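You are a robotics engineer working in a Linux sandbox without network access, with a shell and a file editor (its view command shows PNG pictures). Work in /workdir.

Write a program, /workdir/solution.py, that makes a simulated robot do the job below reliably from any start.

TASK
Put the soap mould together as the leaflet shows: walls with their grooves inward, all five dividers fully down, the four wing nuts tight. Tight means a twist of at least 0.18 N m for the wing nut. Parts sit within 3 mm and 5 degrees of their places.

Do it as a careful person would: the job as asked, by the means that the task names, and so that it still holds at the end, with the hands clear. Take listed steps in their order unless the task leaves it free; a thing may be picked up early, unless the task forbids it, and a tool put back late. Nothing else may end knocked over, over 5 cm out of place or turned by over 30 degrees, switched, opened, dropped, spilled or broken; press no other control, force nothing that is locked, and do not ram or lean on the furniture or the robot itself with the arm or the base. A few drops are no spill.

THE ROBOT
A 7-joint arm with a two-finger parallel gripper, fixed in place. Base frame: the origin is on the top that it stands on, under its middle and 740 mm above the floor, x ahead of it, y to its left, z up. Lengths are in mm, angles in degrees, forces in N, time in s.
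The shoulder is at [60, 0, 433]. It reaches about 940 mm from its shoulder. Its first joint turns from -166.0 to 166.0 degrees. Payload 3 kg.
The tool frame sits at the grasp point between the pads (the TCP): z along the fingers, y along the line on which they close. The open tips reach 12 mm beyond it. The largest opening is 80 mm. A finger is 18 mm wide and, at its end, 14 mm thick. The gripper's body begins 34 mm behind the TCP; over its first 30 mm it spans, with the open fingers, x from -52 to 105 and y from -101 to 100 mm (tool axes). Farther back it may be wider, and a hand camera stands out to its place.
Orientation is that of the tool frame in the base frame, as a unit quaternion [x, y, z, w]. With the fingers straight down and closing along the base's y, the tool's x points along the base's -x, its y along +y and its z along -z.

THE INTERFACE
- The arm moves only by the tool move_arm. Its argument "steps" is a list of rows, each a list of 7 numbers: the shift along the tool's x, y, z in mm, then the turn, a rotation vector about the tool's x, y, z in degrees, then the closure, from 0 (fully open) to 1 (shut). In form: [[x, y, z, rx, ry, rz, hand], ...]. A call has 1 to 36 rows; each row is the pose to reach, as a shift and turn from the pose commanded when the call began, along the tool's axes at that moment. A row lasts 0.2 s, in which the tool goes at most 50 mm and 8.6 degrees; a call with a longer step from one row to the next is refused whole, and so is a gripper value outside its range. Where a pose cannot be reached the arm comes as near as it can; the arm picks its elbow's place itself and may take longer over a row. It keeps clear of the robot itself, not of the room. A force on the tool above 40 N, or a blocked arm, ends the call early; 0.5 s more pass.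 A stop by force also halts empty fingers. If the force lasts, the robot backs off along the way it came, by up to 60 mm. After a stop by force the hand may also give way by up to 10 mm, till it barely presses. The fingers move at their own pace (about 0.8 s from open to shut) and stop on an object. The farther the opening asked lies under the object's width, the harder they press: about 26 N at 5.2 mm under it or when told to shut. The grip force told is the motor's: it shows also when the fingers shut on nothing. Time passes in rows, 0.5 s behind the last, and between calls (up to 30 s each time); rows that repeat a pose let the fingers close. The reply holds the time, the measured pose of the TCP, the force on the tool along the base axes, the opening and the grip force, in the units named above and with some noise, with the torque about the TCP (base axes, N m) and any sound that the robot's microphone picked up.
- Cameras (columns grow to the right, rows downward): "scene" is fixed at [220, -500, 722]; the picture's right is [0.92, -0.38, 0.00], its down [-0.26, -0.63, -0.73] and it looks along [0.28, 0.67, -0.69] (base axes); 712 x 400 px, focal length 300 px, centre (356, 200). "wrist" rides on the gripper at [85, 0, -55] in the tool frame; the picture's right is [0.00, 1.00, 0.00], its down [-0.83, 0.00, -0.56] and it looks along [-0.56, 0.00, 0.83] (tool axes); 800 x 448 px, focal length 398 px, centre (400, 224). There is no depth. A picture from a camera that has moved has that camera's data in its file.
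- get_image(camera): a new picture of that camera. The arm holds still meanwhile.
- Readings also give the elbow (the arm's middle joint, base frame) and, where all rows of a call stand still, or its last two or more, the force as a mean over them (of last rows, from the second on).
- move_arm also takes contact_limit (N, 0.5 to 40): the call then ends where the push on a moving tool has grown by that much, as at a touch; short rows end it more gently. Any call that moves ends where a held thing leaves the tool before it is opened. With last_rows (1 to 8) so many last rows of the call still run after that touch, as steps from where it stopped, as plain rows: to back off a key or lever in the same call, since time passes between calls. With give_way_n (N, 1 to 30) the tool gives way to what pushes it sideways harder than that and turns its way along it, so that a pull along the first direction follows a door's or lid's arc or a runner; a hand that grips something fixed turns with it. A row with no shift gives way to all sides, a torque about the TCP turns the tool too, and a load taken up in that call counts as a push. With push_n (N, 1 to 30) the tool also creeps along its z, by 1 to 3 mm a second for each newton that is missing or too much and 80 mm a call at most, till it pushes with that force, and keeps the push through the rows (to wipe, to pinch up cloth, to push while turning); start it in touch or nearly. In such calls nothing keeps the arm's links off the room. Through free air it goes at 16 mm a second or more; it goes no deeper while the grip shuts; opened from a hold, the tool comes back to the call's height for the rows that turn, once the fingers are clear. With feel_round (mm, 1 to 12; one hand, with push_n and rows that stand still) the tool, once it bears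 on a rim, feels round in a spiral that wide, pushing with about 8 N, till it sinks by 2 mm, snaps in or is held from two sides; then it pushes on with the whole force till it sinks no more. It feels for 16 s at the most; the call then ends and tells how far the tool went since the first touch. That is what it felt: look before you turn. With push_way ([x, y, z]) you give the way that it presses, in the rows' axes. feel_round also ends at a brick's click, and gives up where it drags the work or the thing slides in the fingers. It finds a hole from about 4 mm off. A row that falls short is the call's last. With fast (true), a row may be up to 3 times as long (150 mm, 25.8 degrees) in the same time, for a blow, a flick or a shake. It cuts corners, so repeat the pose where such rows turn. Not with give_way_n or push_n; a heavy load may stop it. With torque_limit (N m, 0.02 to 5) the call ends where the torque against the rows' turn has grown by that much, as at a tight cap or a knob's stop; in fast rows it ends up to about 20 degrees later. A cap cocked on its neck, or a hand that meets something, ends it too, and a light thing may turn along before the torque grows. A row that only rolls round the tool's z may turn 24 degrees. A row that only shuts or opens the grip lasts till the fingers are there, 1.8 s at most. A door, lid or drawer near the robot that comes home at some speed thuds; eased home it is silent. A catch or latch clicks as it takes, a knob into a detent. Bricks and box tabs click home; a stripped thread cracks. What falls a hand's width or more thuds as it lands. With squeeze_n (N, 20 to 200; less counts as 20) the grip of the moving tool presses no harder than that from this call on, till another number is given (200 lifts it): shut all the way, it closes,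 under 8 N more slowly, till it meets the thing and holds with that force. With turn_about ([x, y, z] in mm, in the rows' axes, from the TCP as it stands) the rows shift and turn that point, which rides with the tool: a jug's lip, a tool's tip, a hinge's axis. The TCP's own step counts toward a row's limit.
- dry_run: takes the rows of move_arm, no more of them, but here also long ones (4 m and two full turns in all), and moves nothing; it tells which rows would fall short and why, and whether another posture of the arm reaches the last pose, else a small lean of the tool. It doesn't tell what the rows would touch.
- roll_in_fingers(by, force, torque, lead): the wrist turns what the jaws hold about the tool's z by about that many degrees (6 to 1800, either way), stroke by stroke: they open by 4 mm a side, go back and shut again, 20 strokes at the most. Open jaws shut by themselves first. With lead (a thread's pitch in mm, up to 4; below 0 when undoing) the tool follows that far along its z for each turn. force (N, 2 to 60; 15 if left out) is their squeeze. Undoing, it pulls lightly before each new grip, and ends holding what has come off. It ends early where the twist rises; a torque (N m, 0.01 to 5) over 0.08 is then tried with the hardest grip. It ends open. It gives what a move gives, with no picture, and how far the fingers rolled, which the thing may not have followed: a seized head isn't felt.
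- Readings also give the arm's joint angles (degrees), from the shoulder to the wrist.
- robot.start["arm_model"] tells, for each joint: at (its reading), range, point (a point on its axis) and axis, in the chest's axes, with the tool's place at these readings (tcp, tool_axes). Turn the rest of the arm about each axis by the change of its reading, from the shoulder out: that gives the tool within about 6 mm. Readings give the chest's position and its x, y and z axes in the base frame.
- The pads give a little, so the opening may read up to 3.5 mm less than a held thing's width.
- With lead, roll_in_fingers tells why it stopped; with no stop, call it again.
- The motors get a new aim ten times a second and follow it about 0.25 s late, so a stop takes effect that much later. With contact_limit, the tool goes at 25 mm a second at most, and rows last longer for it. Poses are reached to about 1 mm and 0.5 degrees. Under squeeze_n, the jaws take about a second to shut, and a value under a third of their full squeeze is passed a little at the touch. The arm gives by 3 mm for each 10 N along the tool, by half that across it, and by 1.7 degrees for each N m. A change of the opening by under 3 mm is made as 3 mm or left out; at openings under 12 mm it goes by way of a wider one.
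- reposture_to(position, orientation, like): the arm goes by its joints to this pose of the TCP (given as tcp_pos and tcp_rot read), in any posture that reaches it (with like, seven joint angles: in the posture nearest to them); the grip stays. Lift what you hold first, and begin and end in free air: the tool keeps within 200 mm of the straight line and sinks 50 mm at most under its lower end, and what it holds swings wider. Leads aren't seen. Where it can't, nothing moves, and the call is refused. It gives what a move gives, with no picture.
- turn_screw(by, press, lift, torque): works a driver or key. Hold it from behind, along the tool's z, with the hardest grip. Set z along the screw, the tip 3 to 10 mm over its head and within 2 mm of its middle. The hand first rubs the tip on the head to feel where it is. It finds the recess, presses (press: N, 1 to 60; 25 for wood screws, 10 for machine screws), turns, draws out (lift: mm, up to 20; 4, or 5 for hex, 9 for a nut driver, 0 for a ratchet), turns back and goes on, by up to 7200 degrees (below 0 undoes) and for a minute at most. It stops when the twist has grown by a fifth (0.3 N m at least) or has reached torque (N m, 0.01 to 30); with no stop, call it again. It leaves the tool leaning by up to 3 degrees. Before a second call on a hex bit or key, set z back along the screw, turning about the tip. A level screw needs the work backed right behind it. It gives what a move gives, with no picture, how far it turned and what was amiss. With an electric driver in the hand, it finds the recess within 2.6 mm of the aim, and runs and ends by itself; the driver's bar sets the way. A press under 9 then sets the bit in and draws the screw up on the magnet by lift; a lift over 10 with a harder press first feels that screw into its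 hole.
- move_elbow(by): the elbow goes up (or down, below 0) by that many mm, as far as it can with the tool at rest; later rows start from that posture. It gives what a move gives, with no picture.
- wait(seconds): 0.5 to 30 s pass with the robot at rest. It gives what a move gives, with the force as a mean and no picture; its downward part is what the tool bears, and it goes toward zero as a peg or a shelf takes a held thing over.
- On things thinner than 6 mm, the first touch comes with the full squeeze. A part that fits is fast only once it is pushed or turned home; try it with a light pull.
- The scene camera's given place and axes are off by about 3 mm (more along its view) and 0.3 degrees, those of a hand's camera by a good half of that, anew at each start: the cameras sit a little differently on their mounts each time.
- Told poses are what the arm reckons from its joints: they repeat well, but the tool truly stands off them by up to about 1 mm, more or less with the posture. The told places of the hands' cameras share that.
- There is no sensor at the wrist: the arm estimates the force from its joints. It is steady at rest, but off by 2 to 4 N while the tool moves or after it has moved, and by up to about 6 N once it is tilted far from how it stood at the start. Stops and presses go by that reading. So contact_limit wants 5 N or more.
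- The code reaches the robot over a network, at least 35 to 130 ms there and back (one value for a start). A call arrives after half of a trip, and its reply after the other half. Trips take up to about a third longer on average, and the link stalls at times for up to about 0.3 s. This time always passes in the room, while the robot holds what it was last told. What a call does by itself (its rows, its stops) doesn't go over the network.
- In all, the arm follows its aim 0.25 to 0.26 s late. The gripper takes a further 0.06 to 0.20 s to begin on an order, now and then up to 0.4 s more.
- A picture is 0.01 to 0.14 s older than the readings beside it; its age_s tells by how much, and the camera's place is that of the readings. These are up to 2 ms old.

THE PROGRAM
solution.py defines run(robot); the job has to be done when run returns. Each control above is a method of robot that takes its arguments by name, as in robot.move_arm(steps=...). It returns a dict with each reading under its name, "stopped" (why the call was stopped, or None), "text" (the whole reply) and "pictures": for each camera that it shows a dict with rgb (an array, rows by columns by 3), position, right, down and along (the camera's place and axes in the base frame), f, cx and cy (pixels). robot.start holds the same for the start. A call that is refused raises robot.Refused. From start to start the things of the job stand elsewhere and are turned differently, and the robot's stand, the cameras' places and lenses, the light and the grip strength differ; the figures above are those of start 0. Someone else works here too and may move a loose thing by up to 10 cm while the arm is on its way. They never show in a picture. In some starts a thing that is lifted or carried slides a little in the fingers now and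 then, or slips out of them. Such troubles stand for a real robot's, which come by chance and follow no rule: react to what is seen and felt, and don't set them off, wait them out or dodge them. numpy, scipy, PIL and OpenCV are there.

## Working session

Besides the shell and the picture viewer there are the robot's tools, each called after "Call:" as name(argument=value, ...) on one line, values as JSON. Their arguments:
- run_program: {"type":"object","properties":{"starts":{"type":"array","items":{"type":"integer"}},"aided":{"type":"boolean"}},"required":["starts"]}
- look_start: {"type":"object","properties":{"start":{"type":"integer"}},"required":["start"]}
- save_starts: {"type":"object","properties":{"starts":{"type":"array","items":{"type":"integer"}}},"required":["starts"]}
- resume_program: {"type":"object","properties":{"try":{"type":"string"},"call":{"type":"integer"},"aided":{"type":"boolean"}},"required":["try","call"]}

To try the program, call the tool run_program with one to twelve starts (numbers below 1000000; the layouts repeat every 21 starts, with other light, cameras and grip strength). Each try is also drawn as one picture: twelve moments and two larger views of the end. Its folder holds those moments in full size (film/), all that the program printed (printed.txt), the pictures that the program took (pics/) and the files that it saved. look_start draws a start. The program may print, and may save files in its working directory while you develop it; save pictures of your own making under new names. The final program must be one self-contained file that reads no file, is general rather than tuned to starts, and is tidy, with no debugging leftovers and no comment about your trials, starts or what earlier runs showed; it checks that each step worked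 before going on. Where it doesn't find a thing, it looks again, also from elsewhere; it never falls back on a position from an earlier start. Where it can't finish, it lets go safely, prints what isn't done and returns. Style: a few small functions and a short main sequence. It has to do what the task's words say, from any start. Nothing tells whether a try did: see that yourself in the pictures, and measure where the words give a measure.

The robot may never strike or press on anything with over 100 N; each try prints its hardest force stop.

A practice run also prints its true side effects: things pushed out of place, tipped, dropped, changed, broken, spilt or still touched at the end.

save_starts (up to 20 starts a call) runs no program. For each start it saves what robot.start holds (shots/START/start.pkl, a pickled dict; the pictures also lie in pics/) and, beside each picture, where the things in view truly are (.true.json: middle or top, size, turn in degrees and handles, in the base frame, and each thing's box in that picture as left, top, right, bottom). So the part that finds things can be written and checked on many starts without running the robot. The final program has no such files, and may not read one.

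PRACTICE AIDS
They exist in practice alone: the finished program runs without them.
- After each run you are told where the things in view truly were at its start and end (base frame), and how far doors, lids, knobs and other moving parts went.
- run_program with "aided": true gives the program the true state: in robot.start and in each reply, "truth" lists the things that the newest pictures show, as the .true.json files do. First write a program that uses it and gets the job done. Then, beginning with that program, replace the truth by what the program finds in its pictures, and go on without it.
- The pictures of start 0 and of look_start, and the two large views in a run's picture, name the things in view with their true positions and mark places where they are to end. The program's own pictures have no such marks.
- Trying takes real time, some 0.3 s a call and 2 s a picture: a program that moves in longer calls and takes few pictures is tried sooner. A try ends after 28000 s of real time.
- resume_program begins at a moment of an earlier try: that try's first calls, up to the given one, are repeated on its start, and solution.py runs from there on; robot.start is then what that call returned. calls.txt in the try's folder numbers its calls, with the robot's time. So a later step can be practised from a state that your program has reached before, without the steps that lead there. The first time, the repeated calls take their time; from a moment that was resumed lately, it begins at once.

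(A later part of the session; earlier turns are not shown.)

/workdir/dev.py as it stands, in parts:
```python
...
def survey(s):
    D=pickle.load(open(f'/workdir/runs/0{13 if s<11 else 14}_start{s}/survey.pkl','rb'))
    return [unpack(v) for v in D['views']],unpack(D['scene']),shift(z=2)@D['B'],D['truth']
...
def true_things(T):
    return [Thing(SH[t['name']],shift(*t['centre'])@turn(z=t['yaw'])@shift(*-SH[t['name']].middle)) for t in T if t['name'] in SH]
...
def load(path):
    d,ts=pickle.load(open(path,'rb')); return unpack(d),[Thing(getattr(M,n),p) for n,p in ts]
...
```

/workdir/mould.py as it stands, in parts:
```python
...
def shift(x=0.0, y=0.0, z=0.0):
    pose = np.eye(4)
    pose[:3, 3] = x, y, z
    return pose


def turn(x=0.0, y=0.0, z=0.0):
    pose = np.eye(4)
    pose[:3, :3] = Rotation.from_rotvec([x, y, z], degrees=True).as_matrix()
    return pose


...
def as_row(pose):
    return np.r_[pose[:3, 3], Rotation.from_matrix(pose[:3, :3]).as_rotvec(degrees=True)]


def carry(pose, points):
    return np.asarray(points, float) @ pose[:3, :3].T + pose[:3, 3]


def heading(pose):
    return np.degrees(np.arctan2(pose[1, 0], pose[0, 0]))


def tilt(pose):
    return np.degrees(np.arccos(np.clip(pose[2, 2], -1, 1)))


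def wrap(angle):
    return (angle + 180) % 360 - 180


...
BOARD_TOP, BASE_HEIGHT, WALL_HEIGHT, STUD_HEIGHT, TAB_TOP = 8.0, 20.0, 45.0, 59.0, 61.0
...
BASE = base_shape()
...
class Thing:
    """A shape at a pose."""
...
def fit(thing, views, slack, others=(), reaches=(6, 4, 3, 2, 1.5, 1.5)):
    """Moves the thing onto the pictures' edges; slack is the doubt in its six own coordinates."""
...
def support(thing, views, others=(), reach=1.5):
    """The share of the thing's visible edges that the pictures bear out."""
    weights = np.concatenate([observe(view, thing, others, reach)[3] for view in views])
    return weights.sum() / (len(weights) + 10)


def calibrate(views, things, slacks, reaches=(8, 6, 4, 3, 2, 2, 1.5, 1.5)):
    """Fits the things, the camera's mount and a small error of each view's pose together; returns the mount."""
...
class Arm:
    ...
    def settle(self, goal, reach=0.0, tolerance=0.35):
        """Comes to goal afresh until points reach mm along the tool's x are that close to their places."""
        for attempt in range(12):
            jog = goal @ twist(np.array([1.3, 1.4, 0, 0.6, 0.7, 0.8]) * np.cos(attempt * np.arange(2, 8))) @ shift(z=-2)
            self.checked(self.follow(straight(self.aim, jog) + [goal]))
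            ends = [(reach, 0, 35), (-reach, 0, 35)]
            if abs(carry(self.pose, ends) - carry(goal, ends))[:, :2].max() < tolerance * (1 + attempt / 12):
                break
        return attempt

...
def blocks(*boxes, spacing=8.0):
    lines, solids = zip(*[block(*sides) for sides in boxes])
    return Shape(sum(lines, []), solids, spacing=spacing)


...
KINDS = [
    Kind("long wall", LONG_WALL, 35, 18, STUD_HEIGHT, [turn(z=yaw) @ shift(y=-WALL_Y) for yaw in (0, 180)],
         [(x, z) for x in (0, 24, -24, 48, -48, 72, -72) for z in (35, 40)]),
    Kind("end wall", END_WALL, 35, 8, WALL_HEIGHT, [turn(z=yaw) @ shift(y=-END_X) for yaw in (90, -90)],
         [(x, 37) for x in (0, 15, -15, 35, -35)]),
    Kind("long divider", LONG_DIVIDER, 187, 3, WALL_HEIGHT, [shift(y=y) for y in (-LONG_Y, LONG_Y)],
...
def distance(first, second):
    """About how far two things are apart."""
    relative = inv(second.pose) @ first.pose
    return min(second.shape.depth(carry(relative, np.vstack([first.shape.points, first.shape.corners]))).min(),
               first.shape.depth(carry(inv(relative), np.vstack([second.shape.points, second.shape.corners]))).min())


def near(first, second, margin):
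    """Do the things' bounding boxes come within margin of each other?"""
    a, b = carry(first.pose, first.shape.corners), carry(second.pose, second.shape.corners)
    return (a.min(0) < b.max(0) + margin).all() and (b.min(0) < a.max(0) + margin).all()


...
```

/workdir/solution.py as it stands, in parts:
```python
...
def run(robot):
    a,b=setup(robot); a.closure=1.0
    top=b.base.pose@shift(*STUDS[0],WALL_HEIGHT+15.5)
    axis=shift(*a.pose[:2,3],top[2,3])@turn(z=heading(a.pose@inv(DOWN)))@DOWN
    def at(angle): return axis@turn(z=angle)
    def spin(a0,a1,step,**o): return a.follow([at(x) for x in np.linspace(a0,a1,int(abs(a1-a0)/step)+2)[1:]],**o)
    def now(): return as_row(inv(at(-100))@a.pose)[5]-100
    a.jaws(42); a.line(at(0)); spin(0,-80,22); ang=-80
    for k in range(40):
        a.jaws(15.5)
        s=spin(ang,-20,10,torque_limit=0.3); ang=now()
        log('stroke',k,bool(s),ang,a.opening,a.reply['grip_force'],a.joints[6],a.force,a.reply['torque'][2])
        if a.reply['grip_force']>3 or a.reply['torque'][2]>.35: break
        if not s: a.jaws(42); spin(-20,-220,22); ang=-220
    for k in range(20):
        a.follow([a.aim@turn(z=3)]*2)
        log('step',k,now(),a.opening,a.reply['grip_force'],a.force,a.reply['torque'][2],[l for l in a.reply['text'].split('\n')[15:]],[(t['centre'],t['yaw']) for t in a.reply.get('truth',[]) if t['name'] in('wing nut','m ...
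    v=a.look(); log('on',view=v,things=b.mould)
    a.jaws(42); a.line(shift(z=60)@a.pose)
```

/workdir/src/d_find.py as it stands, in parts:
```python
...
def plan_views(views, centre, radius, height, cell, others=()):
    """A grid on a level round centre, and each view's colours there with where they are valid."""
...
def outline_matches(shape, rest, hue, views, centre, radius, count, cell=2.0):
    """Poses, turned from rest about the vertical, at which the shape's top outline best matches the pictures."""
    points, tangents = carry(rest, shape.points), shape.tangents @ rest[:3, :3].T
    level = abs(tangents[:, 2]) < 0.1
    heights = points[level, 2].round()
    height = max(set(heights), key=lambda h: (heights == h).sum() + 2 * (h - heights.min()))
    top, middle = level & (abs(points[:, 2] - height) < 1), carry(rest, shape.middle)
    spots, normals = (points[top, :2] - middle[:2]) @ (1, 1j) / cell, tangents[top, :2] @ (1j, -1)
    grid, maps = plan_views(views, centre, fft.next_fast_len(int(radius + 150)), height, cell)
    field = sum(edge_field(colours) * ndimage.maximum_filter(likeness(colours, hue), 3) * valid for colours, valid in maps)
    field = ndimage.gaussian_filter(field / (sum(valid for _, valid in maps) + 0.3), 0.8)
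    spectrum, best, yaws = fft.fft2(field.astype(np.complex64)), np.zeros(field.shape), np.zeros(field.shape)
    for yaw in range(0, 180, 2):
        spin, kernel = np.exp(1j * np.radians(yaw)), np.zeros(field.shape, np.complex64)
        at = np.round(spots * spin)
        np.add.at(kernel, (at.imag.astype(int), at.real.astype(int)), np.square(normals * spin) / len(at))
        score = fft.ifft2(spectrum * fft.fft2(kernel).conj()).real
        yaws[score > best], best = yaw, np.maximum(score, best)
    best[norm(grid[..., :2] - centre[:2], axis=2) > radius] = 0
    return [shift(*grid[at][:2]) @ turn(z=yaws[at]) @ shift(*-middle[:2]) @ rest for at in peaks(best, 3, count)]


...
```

```bash
cd /workdir; cat runs/031_start11/log.txt | sed 's/np.float64//g' | cut -c1-320
```

```text
stroke 0 False -20.05 13.70 2.70 55.30 [ 0.3 -0.2  2.1] 0.10
stroke 1 True -130.57 13.70 3.20 -41.00 [-2.  -1.1  1.6] 0.12
step 0 -127.65 13.70 3.30 [-1.2 -0.1  1.4] 0.05 [] [([612.0, 269.0, 86.0], 78.0), ([500.0, 195.0, 48.0], -180.0)]
step 1 -124.67 13.70 3.50 [-0.5 -1.1  1.3] 0.06 [] [([612.0, 269.0, 86.0], 75.0), ([500.0, 195.0, 48.0], -180.0)]
step 2 -121.84 13.70 3.70 [0.4 0.3 0.7] -0.02 [] [([612.0, 269.0, 86.0], 72.0), ([500.0, 195.0, 48.0], -180.0)]
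step 3 -118.64 13.70 3.90 [-0.8  0.7  1.3] 0.14 [] [([612.0, 269.0, 86.0], 69.0), ([500.0, 195.0, 48.0], -180.0)]
step 4 -115.96 13.70 3.60 [-0.6  0.1  1.9] 0.19 [] [([612.0, 269.0, 86.0], 66.0), ([500.0, 195.0, 48.0], -180.0)]
step 5 -112.73 13.70 3.70 [ 0.5 -1.5  1.8] 0.08 [] [([612.0, 269.0, 86.0], 63.0), ([500.0, 195.0, 48.0], -180.0)]
step 6 -109.87 13.70 3.40 [ 0.1 -0.1  2. ] 0.19 [] [([612.0, 269.0, 86.0], 60.0), ([500.0, 195.0, 48.0], -180.0)]
step 7 -106.78 13.70 2.70 [-0.4  1.   2. ] 0.12 [] [([612.0, 269.0, 86.0], 57.0), ([500.0, 195.0, 48.0], -180.0)]
step 8 -103.50 13.70 3.30 [-0.3 -0.2  1.4] -0.05 [] [([612.0, 269.0, 86.0], 54.0), ([500.0, 195.0, 48.0], -180.0)]
step 9 -100.69 13.70 3.70 [ 0.  -0.9  0.9] -0.08 [] [([612.0, 269.0, 86.0], 51.0), ([500.0, 195.0, 48.0], -180.0)]
step 10 -97.88 13.70 3.80 [-0.7 -0.3  0.5] -0.02 [] [([612.0, 269.0, 86.0], 48.0), ([500.0, 195.0, 48.0], -180.0)]
step 11 -94.76 13.70 3.50 [-0.5  0.7 -0.9] 0.09 [] [([612.0, 269.0, 86.0], 45.0), ([500.0, 195.0, 48.0], -180.0)]
step 12 -91.76 13.70 3.10 [0.  0.1 0.2] -0.01 [] [([612.0, 269.0, 86.0], 42.0), ([500.0, 195.0, 48.0], -180.0)]
step 13 -88.88 13.70 3.30 [-0.4 -0.1  1.2] 0.10 [] [([612.0, 269.0, 86.0], 39.0), ([500.0, 195.0, 48.0], -180.0)]
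step 14 -85.66 13.70 3.70 [-1.1  0.8  0.9] -0.01 [] [([612.0, 269.0, 86.0], 36.0), ([500.0, 195.0, 48.0], -180.0)]
step 15 -82.68 13.70 3.70 [-2.2 -0.1  2. ] 0.10 [] [([612.0, 269.0, 86.0], 33.0), ([500.0, 195.0, 48.0], -180.0)]
step 16 -79.81 13.70 3.80 [-2.   0.7  1.7] 0.03 [] [([612.0, 269.0, 86.0], 30.0), ([500.0, 195.0, 48.0], -180.0)]
step 17 -76.84 13.70 3.10 [-2.2  0.7  1.8] -0.12 [] [([612.0, 269.0, 86.0], 27.0), ([500.0, 195.0, 48.0], -180.0)]
step 18 -73.51 13.70 3.40 [-1.9 -0.6  1.3] 0.14 [] [([612.0, 269.0, 86.0], 24.0), ([500.0, 195.0, 48.0], -180.0)]
step 19 -70.64 13.70 3.40 [-1.1  0.1  0.4] -0.03 [] [([612.0, 269.0, 86.0], 21.0), ([500.0, 195.0, 48.0], -180.0)]
on
```

```bash
cd /workdir; sed -i "s/a.jaws(15.5)/a.jaws(16.8)/; s/a.reply\['grip_force'\]>3 or/a.reply['grip_force']>6 or a.opening>16.2 or/; s/range(20):/range(16):/; s/turn(z=3)/turn(z=4)/" solution.py
```

```text
(no output)
```

Call:
resume_program(try="027_start11", call=406, aided=true)

```text
start 11: the program ran to its end; ended at 765 s after 25 calls; force stops 0; side effects: none; picture: runs/032_start11/film.png
truly, at the start (base frame, mm): long wall middle [825.0, 225.0, 31.0], turned -90.0 degrees; end wall middle [245.0, 163.0, 31.0], turned -180.0 degrees; long wall middle [770.0, 225.0, 31.0], turned -90.0 degrees; end wall middle [245.0, 115.0, 31.0], turned -180.0 degrees; long divider middle [718.0, 225.0, 39.0], turned -90.0 degrees; long divider middle [673.0, 225.0, 39.0], turned -90.0 degrees; cross divider middle [245.0, 211.0, 39.0], turned 180.0 degrees; cross divider middle [245.0, 256.0, 39.0], turned -180.0 degrees; cross divider middle [245.0, 301.0, 39.0], turned -180.0 degrees; wing nut middle [422.0, 358.0, 14.0], turned -96.0 degrees;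 wing nut middle [479.0, 379.0, 14.0], turned 109.0 degrees; wing nut middle [608.0, 354.0, 13.0], turned 1.0 degrees; wing nut middle [298.0, 402.0, 13.0], turned -123.0 degrees; soap mould board middle [500.0, 250.0, 10.0], turned -180.0 degrees; mould base middle [500.0, 195.0, 48.0], turned 180.0 degrees; leaflet middle [542.0, -54.0, 133.0], turned -174.0 degrees
truly, at the end (base frame, mm): long wall middle [501.0, 268.0, 51.0], turned -180.0 degrees; end wall middle [600.0, 196.0, 51.0], turned 90.0 degrees; long wall middle [501.0, 124.0, 51.0], turned 0.0 degrees; end wall middle [402.0, 196.0, 51.0], turned -90.0 degrees; long divider middle [502.0, 218.0, 59.0], turned 0.0 degrees; long divider middle [501.0, 175.0, 59.0], turned 0.0 degrees; cross divider middle [501.0, 196.0, 59.0], turned 90.0 degrees; cross divider middle [245.0, 256.0, 39.0], turned -180.0 degrees; cross divider middle [245.0, 301.0, 39.0], turned -180.0 degrees; wing nut middle [681.0, 377.0, 17.0], turned 176.0 degrees; wing nut middle [612.0, 269.0, 86.0], turned 93.0 degrees; wing nut middle [412.0, 386.0, 17.0], turned 2.0 degrees; wing nut middle [321.0, 386.0, 17.0], turned 0.0 degrees; soap mould board middle [500.0, 250.0, 10.0], turned -180.0 degrees; mould base middle [500.0, 195.0, 48.0], turned -180.0 degrees; leaflet middle [542.0, -54.0, 133.0], turned -174.0 degrees
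```

```bash
cd /workdir; cat runs/032_start11/log.txt | sed 's/np.float64//g' | cut -c1-320
```

```text
stroke 0 False -20.05 16.70 0.20 55.20 [-1.1 -0.5  0.4] 0.20
step 0 -16.35 16.70 0.70 [-1.1 -0.3  1. ] 0.21 [] [([612.0, 269.0, 87.0], 153.0), ([500.0, 195.0, 48.0], -180.0)]
step 1 -12.22 16.70 0.80 [-0.4 -0.2  0.9] -0.06 [] [([612.0, 269.0, 87.0], 149.0), ([500.0, 195.0, 48.0], -180.0)]
step 2 -8.09 16.70 0.50 [0.3 0.1 0.6] -0.08 [] [([612.0, 269.0, 87.0], 145.0), ([500.0, 195.0, 48.0], -180.0)]
step 3 -4.24 16.70 1.00 [ 0.4 -0.6  1. ] 0.11 [] [([612.0, 269.0, 87.0], 141.0), ([500.0, 195.0, 48.0], -180.0)]
step 4 -0.16 16.70 1.10 [-0.2  0.7  0.9] 0.09 [] [([612.0, 269.0, 87.0], 137.0), ([500.0, 195.0, 48.0], -180.0)]
step 5 3.74 16.70 0.70 [-1.9  0.6  1.4] 0.05 [] [([612.0, 269.0, 87.0], 133.0), ([500.0, 195.0, 48.0], -180.0)]
step 6 7.79 16.70 1.00 [-2.4  1.1  1.2] -0.02 [] [([612.0, 269.0, 87.0], 129.0), ([500.0, 195.0, 48.0], -180.0)]
step 7 11.68 16.70 1.30 [-1.6  1.   1.5] 0.04 [] [([612.0, 269.0, 87.0], 125.0), ([500.0, 195.0, 48.0], -180.0)]
step 8 15.82 16.70 0.80 [-1.4  0.2  1.2] 0.11 [] [([612.0, 269.0, 86.0], 121.0), ([500.0, 195.0, 48.0], -180.0)]
step 9 19.79 16.30 0.70 [-1.3  0.2  0.2] 0.05 [] [([612.0, 269.0, 86.0], 117.0), ([500.0, 195.0, 48.0], -180.0)]
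step 10 23.95 16.70 0.70 [-1.  -0.2  0. ] 0.12 [] [([612.0, 269.0, 86.0], 113.0), ([500.0, 195.0, 48.0], -180.0)]
step 11 27.71 16.70 0.10 [-0.4  1.4  0.4] 0.14 [] [([612.0, 269.0, 86.0], 109.0), ([500.0, 195.0, 48.0], -180.0)]
step 12 31.81 16.70 0.60 [-1.6  0.7  0.2] -0.02 [] [([612.0, 269.0, 86.0], 105.0), ([500.0, 195.0, 48.0], -180.0)]
step 13 35.88 16.70 1.00 [-0.4 -0.2  1.8] 0.17 [] [([612.0, 269.0, 86.0], 101.0), ([500.0, 195.0, 48.0], -180.0)]
step 14 39.85 16.70 1.20 [ 0.2 -0.9  1.5] 0.09 [] [([612.0, 269.0, 86.0], 97.0), ([500.0, 195.0, 48.0], -180.0)]
step 15 43.90 16.70 1.00 [ 0.  -0.8  1.8] 0.28 [] [([612.0, 269.0, 86.0], 93.0), ([500.0, 195.0, 48.0], -180.0)]
on
```

```bash
cd /workdir; python - <<'E'
s=open('/workdir/solution.py').read()
s=s.replace("a.reply['grip_force']>6 or a.opening>16.2 or a.reply['torque'][2]>.35","a.reply['grip_force']>7 or a.opening>17.5").replace("range(40)","range(60)").replace("range(16)","range(12)")
open('/workdir/solution.py','w').write(s)
E
```

```text
(no output)
```

Call:
resume_program(try="027_start11", call=406, aided=true)

```text
start 11: the program ran to its end; ended at 896 s after 80 calls; force stops 0; side effects: none; picture: runs/033_start11/film.png
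truly, at the start (base frame, mm): long wall middle [825.0, 225.0, 31.0], turned -90.0 degrees; end wall middle [245.0, 163.0, 31.0], turned -180.0 degrees; long wall middle [770.0, 225.0, 31.0], turned -90.0 degrees; end wall middle [245.0, 115.0, 31.0], turned -180.0 degrees; long divider middle [718.0, 225.0, 39.0], turned -90.0 degrees; long divider middle [673.0, 225.0, 39.0], turned -90.0 degrees; cross divider middle [245.0, 211.0, 39.0], turned 180.0 degrees; cross divider middle [245.0, 256.0, 39.0], turned -180.0 degrees; cross divider middle [245.0, 301.0, 39.0], turned -180.0 degrees; wing nut middle [422.0, 358.0, 14.0], turned -96.0 degrees; wing nut middle [479.0, 379.0, 14.0], turned 109.0 degrees; wing nut middle [608.0, 354.0, 13.0], turned 1.0 degrees; wing nut middle [298.0, 402.0, 13.0], turned -123.0 degrees; soap mould board middle [500.0, 250.0, 10.0], turned -180.0 degrees; mould base middle [500.0, 195.0, 48.0], turned 180.0 degrees; leaflet middle [542.0, -54.0, 133.0], turned -174.0 degrees
truly, at the end (base frame, mm): long wall middle [501.0, 268.0, 51.0], turned 180.0 degrees; end wall middle [600.0, 196.0, 51.0], turned 90.0 degrees; long wall middle [501.0, 124.0, 51.0], turned 0.0 degrees; end wall middle [402.0, 197.0, 51.0], turned -90.0 degrees; long divider middle [502.0, 218.0, 59.0], turned 0.0 degrees; long divider middle [501.0, 175.0, 59.0], turned 0.0 degrees; cross divider middle [501.0, 196.0, 59.0], turned 90.0 degrees; cross divider middle [245.0, 256.0, 39.0], turned 180.0 degrees; cross divider middle [245.0, 301.0, 39.0], turned 180.0 degrees; wing nut middle [681.0, 377.0, 17.0], turned 176.0 degrees; wing nut middle [612.0, 269.0, 81.0], turned 30.0 degrees; wing nut middle [412.0, 386.0, 17.0], turned 2.0 degrees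; wing nut middle [321.0, 386.0, 17.0], turned 0.0 degrees; soap mould board middle [500.0, 250.0, 10.0], turned 180.0 degrees; mould base middle [500.0, 195.0, 48.0], turned 180.0 degrees; leaflet middle [542.0, -54.0, 133.0], turned -174.0 degrees
```

```bash
cd /workdir; cat runs/033_start11/log.txt | sed 's/np.float64//g' | cut -c1-320
```

```text
stroke 0 False -20.05 16.70 0.90 55.40 [-0.7 -0.3  0.4] 0.18
stroke 1 False -19.79 16.70 1.40 55.80 [-2.1 -1.3  2.4] 0.08
stroke 2 False -19.79 17.10 1.00 55.60 [-2.8 -1.8  1. ] 0.15
stroke 3 False -20.05 17.10 1.00 55.40 [ 0.1 -1.2  2. ] 0.22
stroke 4 False -19.79 17.10 0.70 55.20 [-1.4 -1.1  2.3] 0.04
stroke 5 False -20.15 16.70 0.10 55.00 [-1.2 -2.2  1.8] -0.10
stroke 6 False -19.95 16.70 1.30 54.90 [-1.6 -0.2  1.7] 0.05
stroke 7 False -19.95 17.10 0.70 55.10 [-0.4  0.4  0.4] -0.13
stroke 8 False -20.05 13.30 3.10 54.30 [-0.4  1.1 -0.7] -0.01
stroke 9 True -194.45 17.10 0.10 -95.00 [-0.3 -0.1  1.3] -0.06
stroke 10 False -20.15 17.10 0.60 54.50 [ 0.6 -1.2  2.4] 0.08
stroke 11 False -19.89 17.10 0.30 54.30 [-0.6  0.5  1. ] -0.14
stroke 12 True -147.37 17.50 0.10 -56.40 [-1.7  0.1  1.5] 0.10
stroke 13 True -131.44 14.80 1.90 -42.10 [-0.2 -0.9  0.2] 0.20
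stroke 14 True -120.82 17.10 12.30 -33.00 [-1.1  0.   0.2] 0.46
step 0 -116.11 16.70 0.10 [-0.8 -0.2  0.7] 0.01 [] [([612.0, 269.0, 81.0], 72.0), ([500.0, 195.0, 48.0], -180.0)]
step 1 -113.10 17.10 0.10 [-0.2 -0.9  0.4] 0.17 [] [([612.0, 269.0, 81.0], 67.0), ([500.0, 195.0, 48.0], -180.0)]
step 2 -109.87 14.80 39.60 [-0.1 -0.2  0.7] 1.17 [] [([612.0, 269.0, 81.0], 65.0), ([500.0, 195.0, 48.0], -180.0)]
step 3 -105.95 14.40 39.90 [-1.5 -0.3  1.8] 1.06 [] [([612.0, 269.0, 81.0], 61.0), ([500.0, 195.0, 48.0], -180.0)]
step 4 -101.86 14.40 39.40 [-1.  -0.7  0.9] 1.11 [] [([612.0, 269.0, 81.0], 56.0), ([500.0, 195.0, 48.0], -180.0)]
step 5 -97.88 14.40 39.10 [-1.7 -1.5  1.2] 0.87 [] [([612.0, 269.0, 81.0], 52.0), ([500.0, 195.0, 48.0], -180.0)]
step 6 -93.95 14.40 38.90 [-1.2 -2.4  1.2] 1.18 [] [([612.0, 269.0, 81.0], 49.0), ([500.0, 195.0, 48.0], -180.0)]
step 7 -90.15 14.40 38.90 [-0.2 -2.1  1. ] 1.06 [] [([612.0, 269.0, 81.0], 45.0), ([500.0, 195.0, 48.0], -180.0)]
step 8 -86.24 14.40 39.20 [-2.4 -0.9  2.1] 1.10 [] [([612.0, 269.0, 81.0], 41.0), ([500.0, 195.0, 48.0], -180.0)]
step 9 -82.33 14.40 40.30 [-1.3 -2.2  2.1] 1.41 [] [([612.0, 269.0, 81.0], 37.0), ([500.0, 195.0, 48.0], 180.0)]
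step 10 -78.32 14.80 40.20 [ 0.  -0.7  0.2] 1.37 [] [([612.0, 269.0, 81.0], 34.0), ([500.0, 195.0, 48.0], 180.0)]
step 11 -74.43 14.80 39.90 [ 0.7 -2.3  0.2] 1.28 [] [([612.0, 269.0, 81.0], 30.0), ([500.0, 195.0, 48.0], 180.0)]
on
```

```bash
cd /workdir; cat runs/014_start11/solution.py; cat t21.py; cat t14.py; ls t1[0-7].py | xargs grep -l outline_matches; python - <<'E'
from dev import *
for s in range(21):
    V,S,B,T=survey(s); st=pickle.load(open(f'/workdir/shots/{s}/start.pkl','rb'))
    print(s,B[:2,3].round(),round(heading(B)),'tcp',np.round(st['tcp_pos']),len(V),[ (round(t['tilt']),*carry(inv(B),t['centre'])[:2].round().astype(int).tolist(),round(wrap(t['yaw']-heading(B)))) for t in T if t['name']=='long wall'])
E
```

```text
import sys; sys.path.insert(0,'/workdir')
from dev import *
def run(robot):
    a=Arm(robot); B=frame_from(robot.start['truth']); yaw=heading(B); out={'views':[],'B':B,'truth':list(robot.start['truth'])}
    get=robot.get_image
    class R:
        def __getattr__(s,n): return getattr(robot,n)
        def get_image(s,**k):
            r=robot.get_image(**k); out['truth']+=r['truth']; return r
    a.robot=R()
    a.line(lifted(a.pose,400))
    az=bearing(a.pose[:3,3])
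    def shoot(target,d,y,lean,cr):
        try: a.travel(a.facing(target,d,y,lean),cr); out['views'].append(pack(a.look()))
        except Trouble as e: print('!!',target,y,e,a.joints)
    shoot((60+440*np.cos(np.radians(az)),440*np.sin(np.radians(az)),0),540,az,0,380)
    p=robot.get_image(camera='scene')['pictures']['scene']; out['scene']=pack(View(p,camera_pose(p),np.eye(4),None))
    for x,y,yw,lean in ((-220,0,0,0),(-60,110,0,0),(130,0,0,10),(300,90,0,25)):
        shoot(carry(B,(x,y,0)),480,yaw+yw,lean,380)
    for x,y,yw,lean in ((150,120,0,20),(60,100,180,15),(20,120,90,0),(-120,120,90,25),(-60,90,-60,10)):
        shoot(carry(B,(x,y,0)),270,yaw+yw,lean,190)
    out['truth']=list({(t['name'],tuple(t['centre'])):t for t in out['truth']}.values())
    pickle.dump(out,open('survey.pkl','wb'))
from dev import *
for s in range(21):
    V,S,B,T=survey(s); t0=time.time(); b=Thing(BASE,B.copy()); m0=V[0].mount; O=true_things([t for t in T if t.get('tilt',0)<3])
    m=calibrate(V,[b]+O,[(3,3,.3,.05,.05,1)]+[(2,2,.3,.3,.1,1)]*len(O))
    print(s,as_row(inv(m0)@m),as_row(inv(B)@b.pose)[[0,1,2,5]],'%.2f'%support(b,V,O),'z',np.array([o.pose[2,3] for o in O]).round(1),'%.1fs'%(time.time()-t0))
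from dev import *
class A: pass
for s in range(21):
    V,S,B,T=survey(s); st=pickle.load(open(f'shots/{s}/start.pkl','rb'))
    a=A(); a.chain=Chain(st); b=Bench(a); b.base=Thing(BASE,B); b.loose=true_things([t for t in T if t.get('tilt',0)<30])
    b.leaflet=[Thing(LEAFLET,B@shift(0,-148,-26)@turn(x=29.5))]
    out=[];t0=time.time()
    for k in KINDS:
        seats=list(k.seats)
        for p in sorted([p for p in b.loose if p.shape is k.shape],key=lambda p:norm(p.middle[:2]-B[:2,3])):
            try:
                g,seat=plan_grasp(b,k,p,seats if k.shape is LONG_WALL else seats[:1]); seats=[x for x in seats if norm(x[:3,3]-seat[:3,3])>1]
                r=as_row(g.tipped); out.append('%s x%d z%d p%d t%d rm%d s%d'%(k.name[0]+k.name.split()[1][0],g.grip[0,3],g.grip[2,3],round(180-tilt(g.grip)),round(r[3]),b.room(g.way(p)[-1],g.opening,p),g.slant) if g.cost or g.slant else '.')
                b.seated.append((k.shape,seat))
            except Trouble as e: out.append('FAIL '+k.name)
            b.loose.remove(p)
    print(s,'%.1fs'%(time.time()-t0),' | '.join(out))
0 [ 500. -105.] 0 tcp [515. 157. 308.] 10 [(5, 374, 89, 123), (0, 270, 30, -90)]
1 [ 527. -180.] -45 tcp [ 316. -358.  272.] 10 [(0, 334, -18, 81), (0, 270, 30, -90)]
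2 [ 500. -105.] 0 tcp [447. 139. 298.] 10 [(95, 400, 110, 79), (0, 276, 71, -83)]
3 [ 492. -215.] -45 tcp [ 493. -190.  301.] 10 [(5, 375, 45, 128), (0, 262, -59, -90)]
4 [499. 279.] 45 tcp [237. 424. 260.] 10 [(0, 346, 63, -68), (0, 269, 30, -90)]
5 [550. -55.] 0 tcp [484. 281. 278.] 10 [(0, 359, -24, 71), (0, 270, 30, -90)]
6 [550. -55.] 0 tcp [363. 354. 356.] 10 [(0, 359, 14, -73), (0, 270, 30, -90)]
7 [550. 195.] 0 tcp [175. 369. 318.] 10 [(0, 325, 30, -90), (0, 270, 30, -90)]
8 [500. 195.] 0 tcp [243. 498. 301.] 10 [(0, 353, 50, 104), (0, 270, 30, -90)]
9 [500. 195.] 0 tcp [421. 241. 359.] 10 [(0, 325, 123, 98), (0, 270, 30, -90)]
10 [500. 195.] 0 tcp [481. -61. 310.] 10 [(0, 350, 49, -84), (0, 270, 30, -90)]
11 [500. 195.] 0 tcp [458. 321. 318.] 10 [(0, 325, 30, -90), (0, 270, 30, -90)]
12 [550. 145.] 0 tcp [ 454. -172.  340.] 10 [(0, 325, 30, -90), (0, 274, 52, 90)]
13 [500. 195.] 0 tcp [454. 327. 300.] 10 [(0, 357, 1, -73), (0, 270, 30, -90)]
14 [550. 145.] 0 tcp [ 472. -111.  286.] 10 [(0, 353, 15, 93), (0, 289, 91, 91)]
15 [ 279. -428.] -45 tcp [ 196. -431.  301.] 9 [(6, 371, 103, -121), (0, 270, 31, -90)]
16 [ 527. -180.] -45 tcp [483.  40. 335.] 10 [(0, 318, -44, -88), (0, 270, 30, -90)]
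17 [550. 145.] 0 tcp [230. 429. 328.] 10 [(0, 349, 27, 91), (0, 270, 30, -90)]
18 [550. 245.] 0 tcp [512. -72. 357.] 10 [(0, 331, -5, -96), (0, 256, 5, -87)]
19 [550. -55.] 0 tcp [494. 184. 319.] 10 [(7, 369, 43, -116), (0, 270, 30, -90)]
20 [550. 145.] 0 tcp [528.   5. 340.] 10 [(0, 351, 27, 71), (0, 270, 30, -90)]
```

```bash
cd /workdir; python - <<'E'
p='src/d_find.py'; s=open(p).read()
s=s.replace('''    grid, maps = plan_views(views, centre, fft.next_fast_len(int(radius + 150)), height, cell)
''','''    half = fft.next_fast_len(int(radius / cell + abs(spots).max()))
    grid, maps = plan_views(views, centre, half * cell, height, cell)
''')
open(p,'w').write(s)
E
cat > t25.py <<'E'
from dev import *
BOARD=blocks(((-360,360),(-160,160),(0,BOARD_TOP)),spacing=6)
for s in map(int,sys.argv[1:]):
    V,S,B,T=survey(s); t0=time.time(); views=[V[0],S]
    ps=outline_matches(BOARD,np.eye(4),None,views,np.array([400,0.]),600,5,4.0)
    out=[]
    for p in ps:
        t=Thing(BOARD,p); sc=fit(t,views,(8,8,.1,.01,.01,2),reaches=(8,6,4,3,3)); sc=support(t,views,reach=3)
        r=as_row(inv(B@shift(0,55,-28))@t.pose); out.append('%.2f (%d %d %d)'%(sc,r[0],r[1],wrap(r[5]*2)/2))
    print(s,'%.1fs'%(time.time()-t0),' | '.join(out))
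E
python t25.py $(seq 0 20)
```

```text
0 0.9s 0.62 (0 1 0) | 0.56 (-68 0 0) | 0.55 (-47 0 0) | 0.54 (-99 0 0) | 0.54 (223 2 0)
1 0.8s 0.76 (-3 0 0) | 0.68 (-75 0 0) | 0.68 (-101 0 0) | 0.66 (-198 0 0) | 0.66 (-162 0 0)
2 0.8s 0.68 (1 0 0) | 0.62 (28 0 0) | 0.66 (-55 0 0) | 0.62 (-83 0 0) | 0.60 (121 0 0)
3 0.8s 0.68 (-2 0 0) | 0.62 (-76 0 0) | 0.61 (-190 -1 0) | 0.55 (-145 0 0) | 0.56 (-108 0 0)
4 0.9s 0.67 (0 0 0) | 0.66 (-63 0 0) | 0.62 (-98 0 0) | 0.56 (-132 0 0) | 0.55 (-181 -1 0)
5 0.8s 0.58 (-65 3 0) | 0.62 (1 4 0) | 0.57 (-95 3 0) | 0.56 (33 4 0) | 0.51 (-160 4 0)
6 0.8s 0.70 (0 -2 0) | 0.68 (-23 -2 0) | 0.59 (0 45 0) | 0.59 (-23 45 0) | 0.58 (30 -2 0)
7 0.8s 0.67 (-69 -1 0) | 0.70 (-5 -1 0) | 0.37 (-495 47 0) | 0.52 (-145 -583 83) | 0.30 (-68 -79 0)
8 0.8s 0.73 (1 3 0) | 0.67 (-67 3 0) | 0.59 (-100 2 0) | 0.61 (-47 3 0) | 0.46 (-423 44 0)
9 0.8s 0.55 (-63 0 0) | 0.53 (2 3 0) | 0.48 (-105 0 0) | 0.44 (-183 0 0) | 0.47 (-149 0 0)
10 0.8s 0.61 (1 2 0) | 0.59 (-70 2 0) | 0.55 (-98 2 0) | 0.53 (121 2 0) | 0.50 (223 2 0)
11 0.8s 0.62 (-2 0 0) | 0.59 (26 0 0) | 0.61 (-66 0 0) | 0.59 (-35 0 0) | 0.54 (129 0 0)
12 0.7s 0.68 (0 1 0) | 0.69 (2 1 0) | 0.57 (-90 1 0) | 0.60 (-70 1 0) | 0.33 (-25 -71 4)
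13 0.7s 0.68 (-1 1 0) | 0.63 (-68 1 0) | 0.59 (-40 1 0) | 0.61 (-94 1 0) | 0.58 (-186 1 0)
14 0.7s 0.59 (-67 1 0) | 0.64 (2 1 0) | 0.59 (-85 1 0) | 0.56 (-162 0 0) | 0.57 (-193 0 0)
15 0.7s 0.60 (2 -3 0) | 0.54 (-74 -3 0) | 0.53 (-93 -3 0) | 0.50 (-143 -3 0) | 0.47 (170 -3 0)
16 0.8s 0.61 (0 0 0) | 0.49 (-74 0 0) | 0.40 (-198 -1 0) | 0.42 (0 -104 1) | 0.40 (-121 0 0)
17 0.7s 0.60 (0 0 0) | 0.54 (-68 -1 0) | 0.53 (127 0 0) | 0.25 (-73 -99 3) | 0.49 (-145 -1 0)
18 0.8s 0.61 (-68 -1 0) | 0.60 (2 0 0) | 0.50 (-421 48 0) | 0.55 (-168 0 0) | 0.57 (-222 0 0)
19 0.7s 0.73 (-47 -2 0) | 0.73 (0 -2 0) | 0.66 (-81 -2 0) | 0.32 (-47 -80 2) | 0.53 (-717 45 0)
20 0.7s 0.67 (-63 1 0) | 0.68 (3 1 0) | 0.58 (-143 0 0) | 0.56 (-165 0 0) | 0.55 (-192 0 0)
```

```bash
cd /workdir; cat > t25.py <<'E'
from dev import *
BOARD=blocks(((-360,360),(-160,160),(0,BOARD_TOP)),spacing=6)
def best_matches(shape,rests,hue,views,centre,radius,count,others,slack,flips=(0,180),cell=2.0):
    found=[]
    for rest in rests:
        for pose in outline_matches(shape,rest,hue,views,centre,radius,count,cell):
            for flip in flips:
                t=Thing(shape,pose@turn(z=flip)); found.append((fit(t,views,slack,others,(8,6,4,3,2,2,1.5)),t))
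    return sorted(found,key=lambda f:-f[0])
for s in map(int,sys.argv[1:]):
    V,S,B,T=survey(s); t0=time.time()
    f=best_matches(BASE,[shift(z=28)],None,[V[0],S],np.array([400,0.]),600,6,[],(8,8,.3,.05,.05,3),(0,))
    out=['%.2f(%d %d %d)'%(sc,r[0],r[1],wrap(r[5]*2)/2) for sc,t in f[:3] for r in [as_row(inv(B)@t.pose)]]
    base=f[0][1]; t1=time.time()
    f=best_matches(BOARD,[np.eye(4)],None,V[:5],base.middle,200,4,[base],(8,8,.3,.05,.05,3),(0,),4.0)
    out+=['|']+['%.2f(%d %d %d)'%(sc,r[0],r[1],wrap(r[5]*2)/2) for sc,t in f[:3] for r in [as_row(inv(B@shift(0,55,-28))@t.pose)]]
    print(s,'%.1fs %.1fs'%(t1-t0,time.time()-t1),' '.join(out))
E
python t25.py $(seq 0 20)
```

```text
0 1.7s 0.6s 0.61(0 0 0) 0.27(0 -12 0) 0.20(25 -1 0) | 0.53(0 0 0) 0.50(-98 0 0) 0.50(-60 0 0)
1 1.7s 0.6s 0.78(-2 1 0) 0.32(-21 1 0) 0.29(69 1 0) | 0.44(-1 0 0) 0.44(-145 0 0) 0.43(-100 0 0)
2 1.8s 0.6s 0.63(0 0 0) 0.25(67 -1 0) 0.24(17 -1 0) | 0.66(0 0 0) 0.56(-49 0 0) 0.56(-86 0 0)
3 1.8s 0.6s 0.73(-1 0 0) 0.39(10 0 0) 0.34(-15 0 0) | 0.55(0 0 0) 0.50(-68 -1 0) 0.49(-106 -1 0)
4 1.6s 0.6s 0.77(1 0 0) 0.25(20 0 0) 0.21(-55 0 0) | 0.59(0 0 0) 0.55(-98 0 0) 0.51(-177 0 0)
5 1.7s 0.5s 0.47(0 0 0) 0.31(-570 116 0) 0.21(58 0 0) | 0.47(0 -1 0) 0.42(-80 -1 0) 0.42(-176 -1 0)
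6 1.7s 0.6s 0.67(0 -1 0) 0.42(5 -1 0) 0.30(16 180 0) | 0.70(0 0 0) 0.65(-81 0 0) 0.61(-66 0 0)
7 1.7s 0.5s 0.58(-3 -1 0) 0.23(23 -1 0) 0.22(52 -1 0) | 0.63(0 0 0) 0.51(-45 0 0) 0.51(-69 0 0)
8 1.7s 0.6s 0.68(0 3 0) 0.63(1 3 0) 0.35(-286 -228 89) | 0.47(2 1 0) 0.42(-95 1 0) 0.38(-66 1 0)
9 2.0s 0.6s 0.59(2 -1 0) 0.28(-219 7 0) 0.27(-499 -96 -1) | 0.56(2 -1 0) 0.50(-59 -1 0) 0.50(-97 -1 0)
10 1.8s 0.6s 0.55(0 2 0) 0.26(-266 84 89) 0.24(51 3 0) | 0.48(-99 0 0) 0.46(-1 1 0) 0.41(-138 0 0)
11 1.8s 0.6s 0.67(1 0 0) 0.38(10 0 0) 0.27(69 0 0) | 0.49(1 0 0) 0.46(-97 0 0) 0.45(-142 0 0)
12 1.9s 0.6s 0.59(4 2 0) 0.26(-14 3 0) 0.25(-510 -41 0) | 0.72(4 2 0) 0.67(-39 1 0) 0.64(-67 1 0)
13 2.0s 0.6s 0.67(0 1 0) 0.31(11 0 0) 0.25(-17 1 0) | 0.57(0 1 0) 0.53(-99 1 0) 0.53(-67 1 0)
14 1.9s 0.6s 0.50(0 2 0) 0.29(-552 -41 0) 0.25(-259 88 89) | 0.61(3 1 0) 0.61(-140 1 0) 0.58(-76 1 0)
15 2.0s 0.6s 0.71(1 -2 0) 0.33(24 -2 0) 0.30(42 -2 0) | 0.48(2 -2 0) 0.44(-141 -2 0) 0.44(-57 -2 0)
16 1.9s 0.6s 0.57(0 0 0) 0.35(-29 0 0) 0.25(-57 0 0) | 0.64(1 0 0) 0.57(-141 0 0) 0.56(-65 0 0)
17 1.9s 0.6s 0.55(0 -3 0) 0.26(382 43 89) 0.26(-230 83 -89) | 0.52(0 0 0) 0.44(-69 0 0) 0.41(-132 0 0)
18 1.7s 0.6s 0.59(0 -2 0) 0.33(-549 -142 0) 0.24(0 -23 0) | 0.44(1 -2 0) 0.42(-142 -2 0) 0.37(-66 -2 0)
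19 1.8s 0.6s 0.60(0 -2 0) 0.34(10 -2 0) 0.29(-537 155 0) | 0.62(0 -1 0) 0.58(-81 -1 0) 0.55(-67 -1 0)
20 1.6s 0.5s 0.75(1 2 0) 0.31(24 2 0) 0.30(56 2 0) | 0.47(3 1 0) 0.42(-60 1 0) 0.42(-140 1 0)
```

```bash
cd /workdir; cat > t26.py <<'E'
from dev import *
def best_matches(shape,rests,hue,views,centre,radius,count,others,slack,flips=(0,180),cell=2.0):
    found=[]
    for rest in rests:
        for pose in outline_matches(shape,rest,hue,views,centre,radius,count,cell):
            for flip in flips:
                t=Thing(shape,pose@turn(z=flip)); found.append((fit(t,views,slack,others,(8,6,4,3,2,2,1.5)),t))
    return sorted(found,key=lambda f:-f[0])
for s in map(int,sys.argv[1:]):
    V,S,B,T=survey(s); t0=time.time(); base=Thing(BASE,B.copy()); calibrate(V,[base],[(5,5,.3,.05,.05,2)])
    known=[base]; TT=true_things(T); print(s)
    for k in KINDS:
        t0=time.time(); n=len(k.seats)
        f=best_matches(k.shape,[shift(z=8)],k.hue,V,base.middle,480,3*n+2,known,(5,5,4,4,4,4),(0,) if k.symmetric else (0,180))
        out=[]; got=0
        for sc,t in f:
            tr=min([x for x in TT if x.shape is k.shape],key=lambda x:norm(x.middle-t.middle)); r=as_row(inv(tr.pose)@t.pose); d=t.middle-tr.middle
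            free=all(distance(t,o)>-1 for o in known if near(t,o,2))
            if free and got<n and sc>.3: known.append(t); got+=1; out.append('[%.2f d%.0f t%.0f y%.0f]'%(sc,norm(d),tilt(t.pose),abs(wrap(heading(t.pose)-heading(tr.pose)))))
            elif len(out)<6 and (free or norm(d)<4): out.append('%.2f%s d%.0f y%.0f'%(sc,'F' if free else '',norm(d),abs(wrap(heading(t.pose)-heading(tr.pose)))))
        print('   %.1fs'%(time.time()-t0),' , '.join(out))
E
(python t26.py $(seq 0 10) > o1.txt &  python t26.py $(seq 11 20) > o2.txt; wait); cat o1.txt o2.txt
```

```text
0
   5.0s [0.77 d1 t0 y0] , [0.61 d1 t5 y1] , 0.50 d1 y180 , 0.38 d1 y180 , 0.25F d20 y0 , 0.23F d201 y90
   3.1s [0.64 d1 t1 y0] , [0.62 d1 t0 y0] , 0.47 d1 y180 , 0.46 d1 y180 , 0.33F d184 y90 , 0.31F d128 y91
   3.0s [0.70 d1 t0 y180] , [0.68 d1 t0 y180]
   2.8s [0.64 d1 t0 y180] , [0.64 d1 t0 y180] , [0.62 d1 t0 y180] , 0.12F d18 y18
1
   4.7s [0.73 d1 t0 y0] , [0.68 d1 t0 y0] , 0.59 d1 y180 , 0.38 d1 y180 , 0.28F d20 y0 , 0.21F d19 y180
   3.5s [0.64 d1 t1 y0] , [0.64 d1 t0 y0] , 0.49 d1 y180 , 0.49 d2 y180 , 0.29F d520 y90 , 0.23F d520 y90
   3.3s [0.68 d1 t0 y180] , [0.68 d2 t0 y180] , 0.34F d47 y179
   3.1s [0.67 d1 t0 y0] , [0.66 d1 t0 y0] , [0.64 d1 t0 y0] , 0.07F d690 y23
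2
   4.5s [0.84 d1 t0 y0] , 0.42 d1 y180 , 0.28F d584 y97 , 0.26F d51 y179 , 0.23F d56 y179 , 0.23F d583 y83
   2.7s [0.70 d2 t1 y0] , [0.69 d2 t1 y0] , 0.54 d2 y180 , 0.53 d2 y180 , 0.24F d614 y80 , 0.23F d639 y81
   2.9s [0.74 d1 t0 y180] , [0.72 d1 t0 y180]
   2.9s [0.74 d1 t0 y180] , [0.73 d1 t0 y180] , [0.69 d1 t0 y180] , 0.14F d20 y18
3
   4.8s [0.71 d2 t0 y0] , [0.66 d1 t5 y0] , 0.53 d1 y180 , 0.38 d2 y180 , 0.27F d19 y0 , 0.27F d545 y90
   3.5s [0.67 d2 t1 y0] , [0.62 d3 t1 y0] , 0.50 d2 y180 , 0.48 d3 y180 , 0.12F d574 y4 , 0.12F d577 y178
   3.6s [0.71 d2 t0 y180] , [0.68 d1 t0 y180]
   3.0s [0.65 d1 t0 y0] , [0.65 d1 t0 y0] , [0.65 d1 t0 y0] , 0.09F d691 y99
4
   4.8s [0.79 d2 t0 y0] , [0.73 d2 t0 y0] , 0.40 d2 y180 , 0.40 d2 y180 , 0.27F d19 y0 , 0.20F d17 y180
   3.5s [0.67 d1 t0 y0] , [0.66 d1 t1 y0] , 0.49 d1 y180 , 0.48 d1 y180 , 0.24F d523 y91 , 0.20F d587 y68
   3.6s [0.71 d1 t0 y180] , [0.69 d1 t0 y180] , 0.20F d148 y179
   3.2s [0.71 d1 t0 y180] , [0.71 d1 t0 y180] , [0.52 d1 t2 y179] , 0.08F d692 y95
5
   5.4s [0.75 d1 t0 y0] , [0.70 d1 t0 y0] , 0.55 d1 y180 , 0.39 d1 y180 , 0.26F d18 y0 , 0.21F d19 y180
   3.7s [0.64 d1 t0 y0] , [0.62 d2 t1 y0] , 0.50 d2 y180 , 0.47 d2 y180 , 0.30F d515 y90 , 0.30F d523 y91
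   3.4s [0.68 d1 t0 y180] , [0.65 d1 t0 y180] , 0.17F d147 y178
   3.5s [0.66 d1 t0 y180] , [0.65 d1 t0 y180] , [0.64 d1 t0 y180] , 0.17F d21 y24
6
   5.0s [0.81 d1 t0 y0] , [0.78 d1 t0 y0] , 0.42 d1 y180 , 0.39 d1 y180 , 0.28F d21 y0 , 0.18F d20 y180
   3.6s [0.71 d1 t0 y0] , [0.65 d1 t0 y0] , 0.53 d1 y180 , 0.48 d1 y180 , 0.26F d521 y90 , 0.16F d580 y103
   3.3s [0.76 d1 t0 y180] , [0.72 d1 t0 y180]
   3.3s [0.73 d1 t0 y180] , [0.71 d1 t0 y180] , [0.68 d1 t0 y180] , 0.14F d21 y25
7
   5.0s [0.80 d1 t0 y0] , [0.76 d2 t1 y0] , 0.41 d1 y180 , 0.40 d2 y180 , 0.36F d22 y0 , 0.36F d19 y0
   3.3s [0.76 d1 t0 y0] , [0.67 d1 t1 y0] , 0.54 d2 y180 , 0.49 d1 y180 , 0.29F d574 y90 , 0.21F d572 y91
   3.3s [0.70 d1 t0 y180] , [0.70 d1 t0 y180]
   3.4s [0.72 d1 t0 y180] , [0.71 d1 t0 y180] , [0.68 d1 t0 y180]
8
   5.2s [0.79 d1 t0 y0] , [0.75 d1 t0 y0] , 0.66 d1 y180 , 0.39 d1 y180 , 0.30F d19 y0 , 0.21F d18 y180
   3.5s [0.63 d2 t1 y0] , [0.53 d2 t1 y0] , 0.46 d2 y180 , 0.40 d3 y180
   3.2s [0.70 d1 t0 y180] , [0.70 d1 t0 y180] , 0.16F d145 y180
   3.2s [0.65 d1 t1 y180] , [0.64 d1 t0 y180] , [0.56 d1 t0 y180]
9
   5.0s [0.77 d1 t0 y0] , [0.71 d1 t0 y0] , 0.64 d1 y180 , 0.38 d1 y180
   4.0s [0.69 d1 t0 y0] , [0.68 d1 t1 y0] , 0.52 d1 y180 , 0.51 d1 y180 , 0.17F d523 y90 , 0.13F d522 y90
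   3.7s [0.74 d1 t0 y180] , [0.71 d1 t0 y180]
   2.9s [0.71 d1 t0 y180] , [0.69 d1 t0 y180] , [0.67 d1 t0 y180]
10
   3.9s [0.78 d1 t0 y0] , [0.76 d1 t0 y0] , 0.38 d1 y180 , 0.38 d1 y180 , 0.09F d199 y91 , 0.08F d203 y89
   2.6s [0.67 d1 t0 y0] , [0.63 d1 t1 y0] , 0.51 d1 y180 , 0.48 d1 y180 , 0.16F d583 y98 , 0.14F d587 y99
   2.6s [0.71 d1 t0 y180] , [0.69 d1 t0 y180]
   2.2s [0.67 d1 t0 y180] , [0.67 d1 t0 y180] , [0.63 d1 t0 y180] , 0.15F d21 y24 , 0.06F d689 y6
11
   4.7s [0.79 d1 t0 y0] , [0.72 d0 t0 y0] , 0.41 d1 y180 , 0.38 d0 y180 , 0.31F d19 y0 , 0.28F d20 y0
   3.3s [0.65 d2 t0 y0] , [0.65 d2 t1 y0] , 0.48 d2 y180 , 0.48 d2 y180 , 0.34F d574 y90 , 0.30F d518 y90
   3.0s [0.70 d0 t0 y180] , [0.67 d1 t0 y180]
   2.7s [0.64 d2 t0 y180] , [0.63 d2 t0 y180] , [0.62 d2 t0 y180]
12
   4.6s [0.74 d1 t0 y0] , [0.72 d1 t0 y0] , 0.67 d1 y180 , 0.49F d47 y0 , 0.38 d2 y179 , 0.34F d19 y180
   3.1s [0.73 d1 t0 y0] , [0.68 d1 t0 y0] , 0.57 d1 y180 , 0.52 d1 y180 , 0.50F d553 y90 , 0.50F d554 y90
   2.9s [0.74 d1 t0 y180] , [0.72 d1 t0 y180]
   2.7s [0.75 d1 t0 y180] , [0.74 d1 t0 y180] , [0.70 d1 t0 y180]
13
   4.8s [0.79 d1 t0 y0] , [0.74 d1 t0 y0] , 0.40 d1 y180 , 0.39 d1 y180 , 0.25F d20 y0
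   3.3s [0.67 d1 t0 y0] , [0.67 d2 t1 y0] , 0.50 d1 y180 , 0.49 d2 y180 , 0.16F d583 y103 , 0.14F d577 y104
   3.0s [0.73 d1 t0 y180] , [0.70 d1 t0 y180] , 0.17F d19 y166
   2.9s [0.68 d1 t0 y180] , [0.68 d1 t0 y180] , [0.64 d1 t1 y180] , 0.16F d463 y101
14
   4.9s [0.74 d1 t1 y0] , [0.69 d1 t1 y1] , 0.68 d1 y180 , 0.39F d22 y180 , 0.34F d16 y180 , 0.27F d21 y0
   3.0s [0.59 d1 t1 y0] , [0.54 d2 t2 y0] , 0.47 d1 y180 , 0.43 d2 y180
   3.1s [0.70 d1 t0 y180] , [0.68 d1 t0 y180]
   2.9s [0.60 d1 t0 y180] , [0.58 d1 t0 y180] , [0.52 d2 t1 y180]
15
   4.7s [0.76 d2 t0 y0] , [0.63 d2 t6 y0] , 0.37 d2 y180 , 0.34 d2 y180
   3.1s [0.61 d1 t1 y0] , [0.54 d3 t1 y0] , 0.50 d1 y180 , 0.43 d3 y180 , 0.10F d628 y60 , 0.10F d626 y119
   3.3s [0.67 d1 t0 y180] , [0.64 d1 t0 y180] , 0.14F d148 y179
   2.9s [0.56 d1 t0 y0] , [0.50 d2 t2 y1] , [0.47 d3 t2 y0] , 0.15F d520 y106
16
   6.0s [0.76 d1 t0 y0] , [0.68 d1 t0 y0] , 0.38 d0 y180 , 0.37 d1 y180 , 0.27F d20 y0
   3.9s [0.62 d2 t1 y0] , [0.58 d2 t2 y0] , 0.48F d545 y88 , 0.46 d2 y180 , 0.45F d545 y92 , 0.43 d3 y180
   3.7s [0.71 d1 t0 y180] , [0.70 d1 t0 y180]
   3.2s [0.61 d1 t0 y0] , [0.60 d1 t1 y0] , [0.55 d2 t1 y0]
17
   5.2s [0.77 d1 t0 y0] , [0.73 d1 t0 y0] , 0.64 d1 y180 , 0.38 d1 y180
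   3.4s [0.69 d1 t1 y0] , [0.67 d1 t0 y0] , 0.50 d1 y180 , 0.50 d2 y180 , 0.14F d578 y4 , 0.13F d580 y178
   3.3s [0.73 d1 t0 y180] , [0.72 d1 t0 y180]
   3.3s [0.73 d1 t0 y180] , [0.71 d1 t0 y180] , [0.69 d1 t0 y180] , 0.15F d20 y24
18
   5.2s [0.79 d1 t0 y0] , [0.71 d1 t0 y1] , 0.40 d1 y180 , 0.39 d1 y179 , 0.32F d18 y0 , 0.25F d17 y179
   3.4s [0.61 d1 t1 y0] , [0.53 d1 t1 y0] , 0.48 d1 y180 , 0.41 d1 y180 , 0.29F d503 y93 , 0.25F d503 y87
   3.3s [0.71 d1 t0 y180] , [0.69 d1 t0 y180]
   2.8s [0.58 d0 t0 y180] , [0.52 d1 t1 y180] , [0.51 d1 t0 y180] , 0.08F d692 y93
19
   5.3s [0.75 d0 t0 y0] , [0.63 d1 t6 y0] , 0.39 d0 y180 , 0.31 d2 y179 , 0.26F d20 y0 , 0.20F d19 y180
   3.1s [0.66 d2 t1 y0] , [0.65 d1 t1 y0] , 0.49 d1 y180 , 0.49 d2 y180 , 0.21F d522 y90 , 0.14F d610 y64
   3.0s [0.69 d0 t0 y180] , [0.67 d1 t0 y180] , 0.21F d146 y179 , 0.17F d147 y178
   2.9s [0.70 d1 t0 y180] , [0.68 d1 t0 y180] , [0.66 d1 t0 y180] , 0.16F d441 y99
20
   4.8s [0.77 d1 t0 y0] , [0.75 d1 t0 y0] , 0.63 d1 y180 , 0.38 d1 y180 , 0.29F d20 y0 , 0.20F d19 y180
   3.4s [0.66 d1 t0 y0] , [0.66 d1 t0 y0] , 0.54 d1 y180 , 0.53 d1 y180 , 0.28F d519 y90 , 0.28F d515 y90
   3.1s [0.72 d1 t0 y180] , [0.69 d1 t0 y180] , 0.37F d48 y179 , 0.16F d19 y166
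   2.9s [0.70 d1 t0 y180] , [0.69 d1 t0 y180] , [0.67 d1 t0 y180]
```

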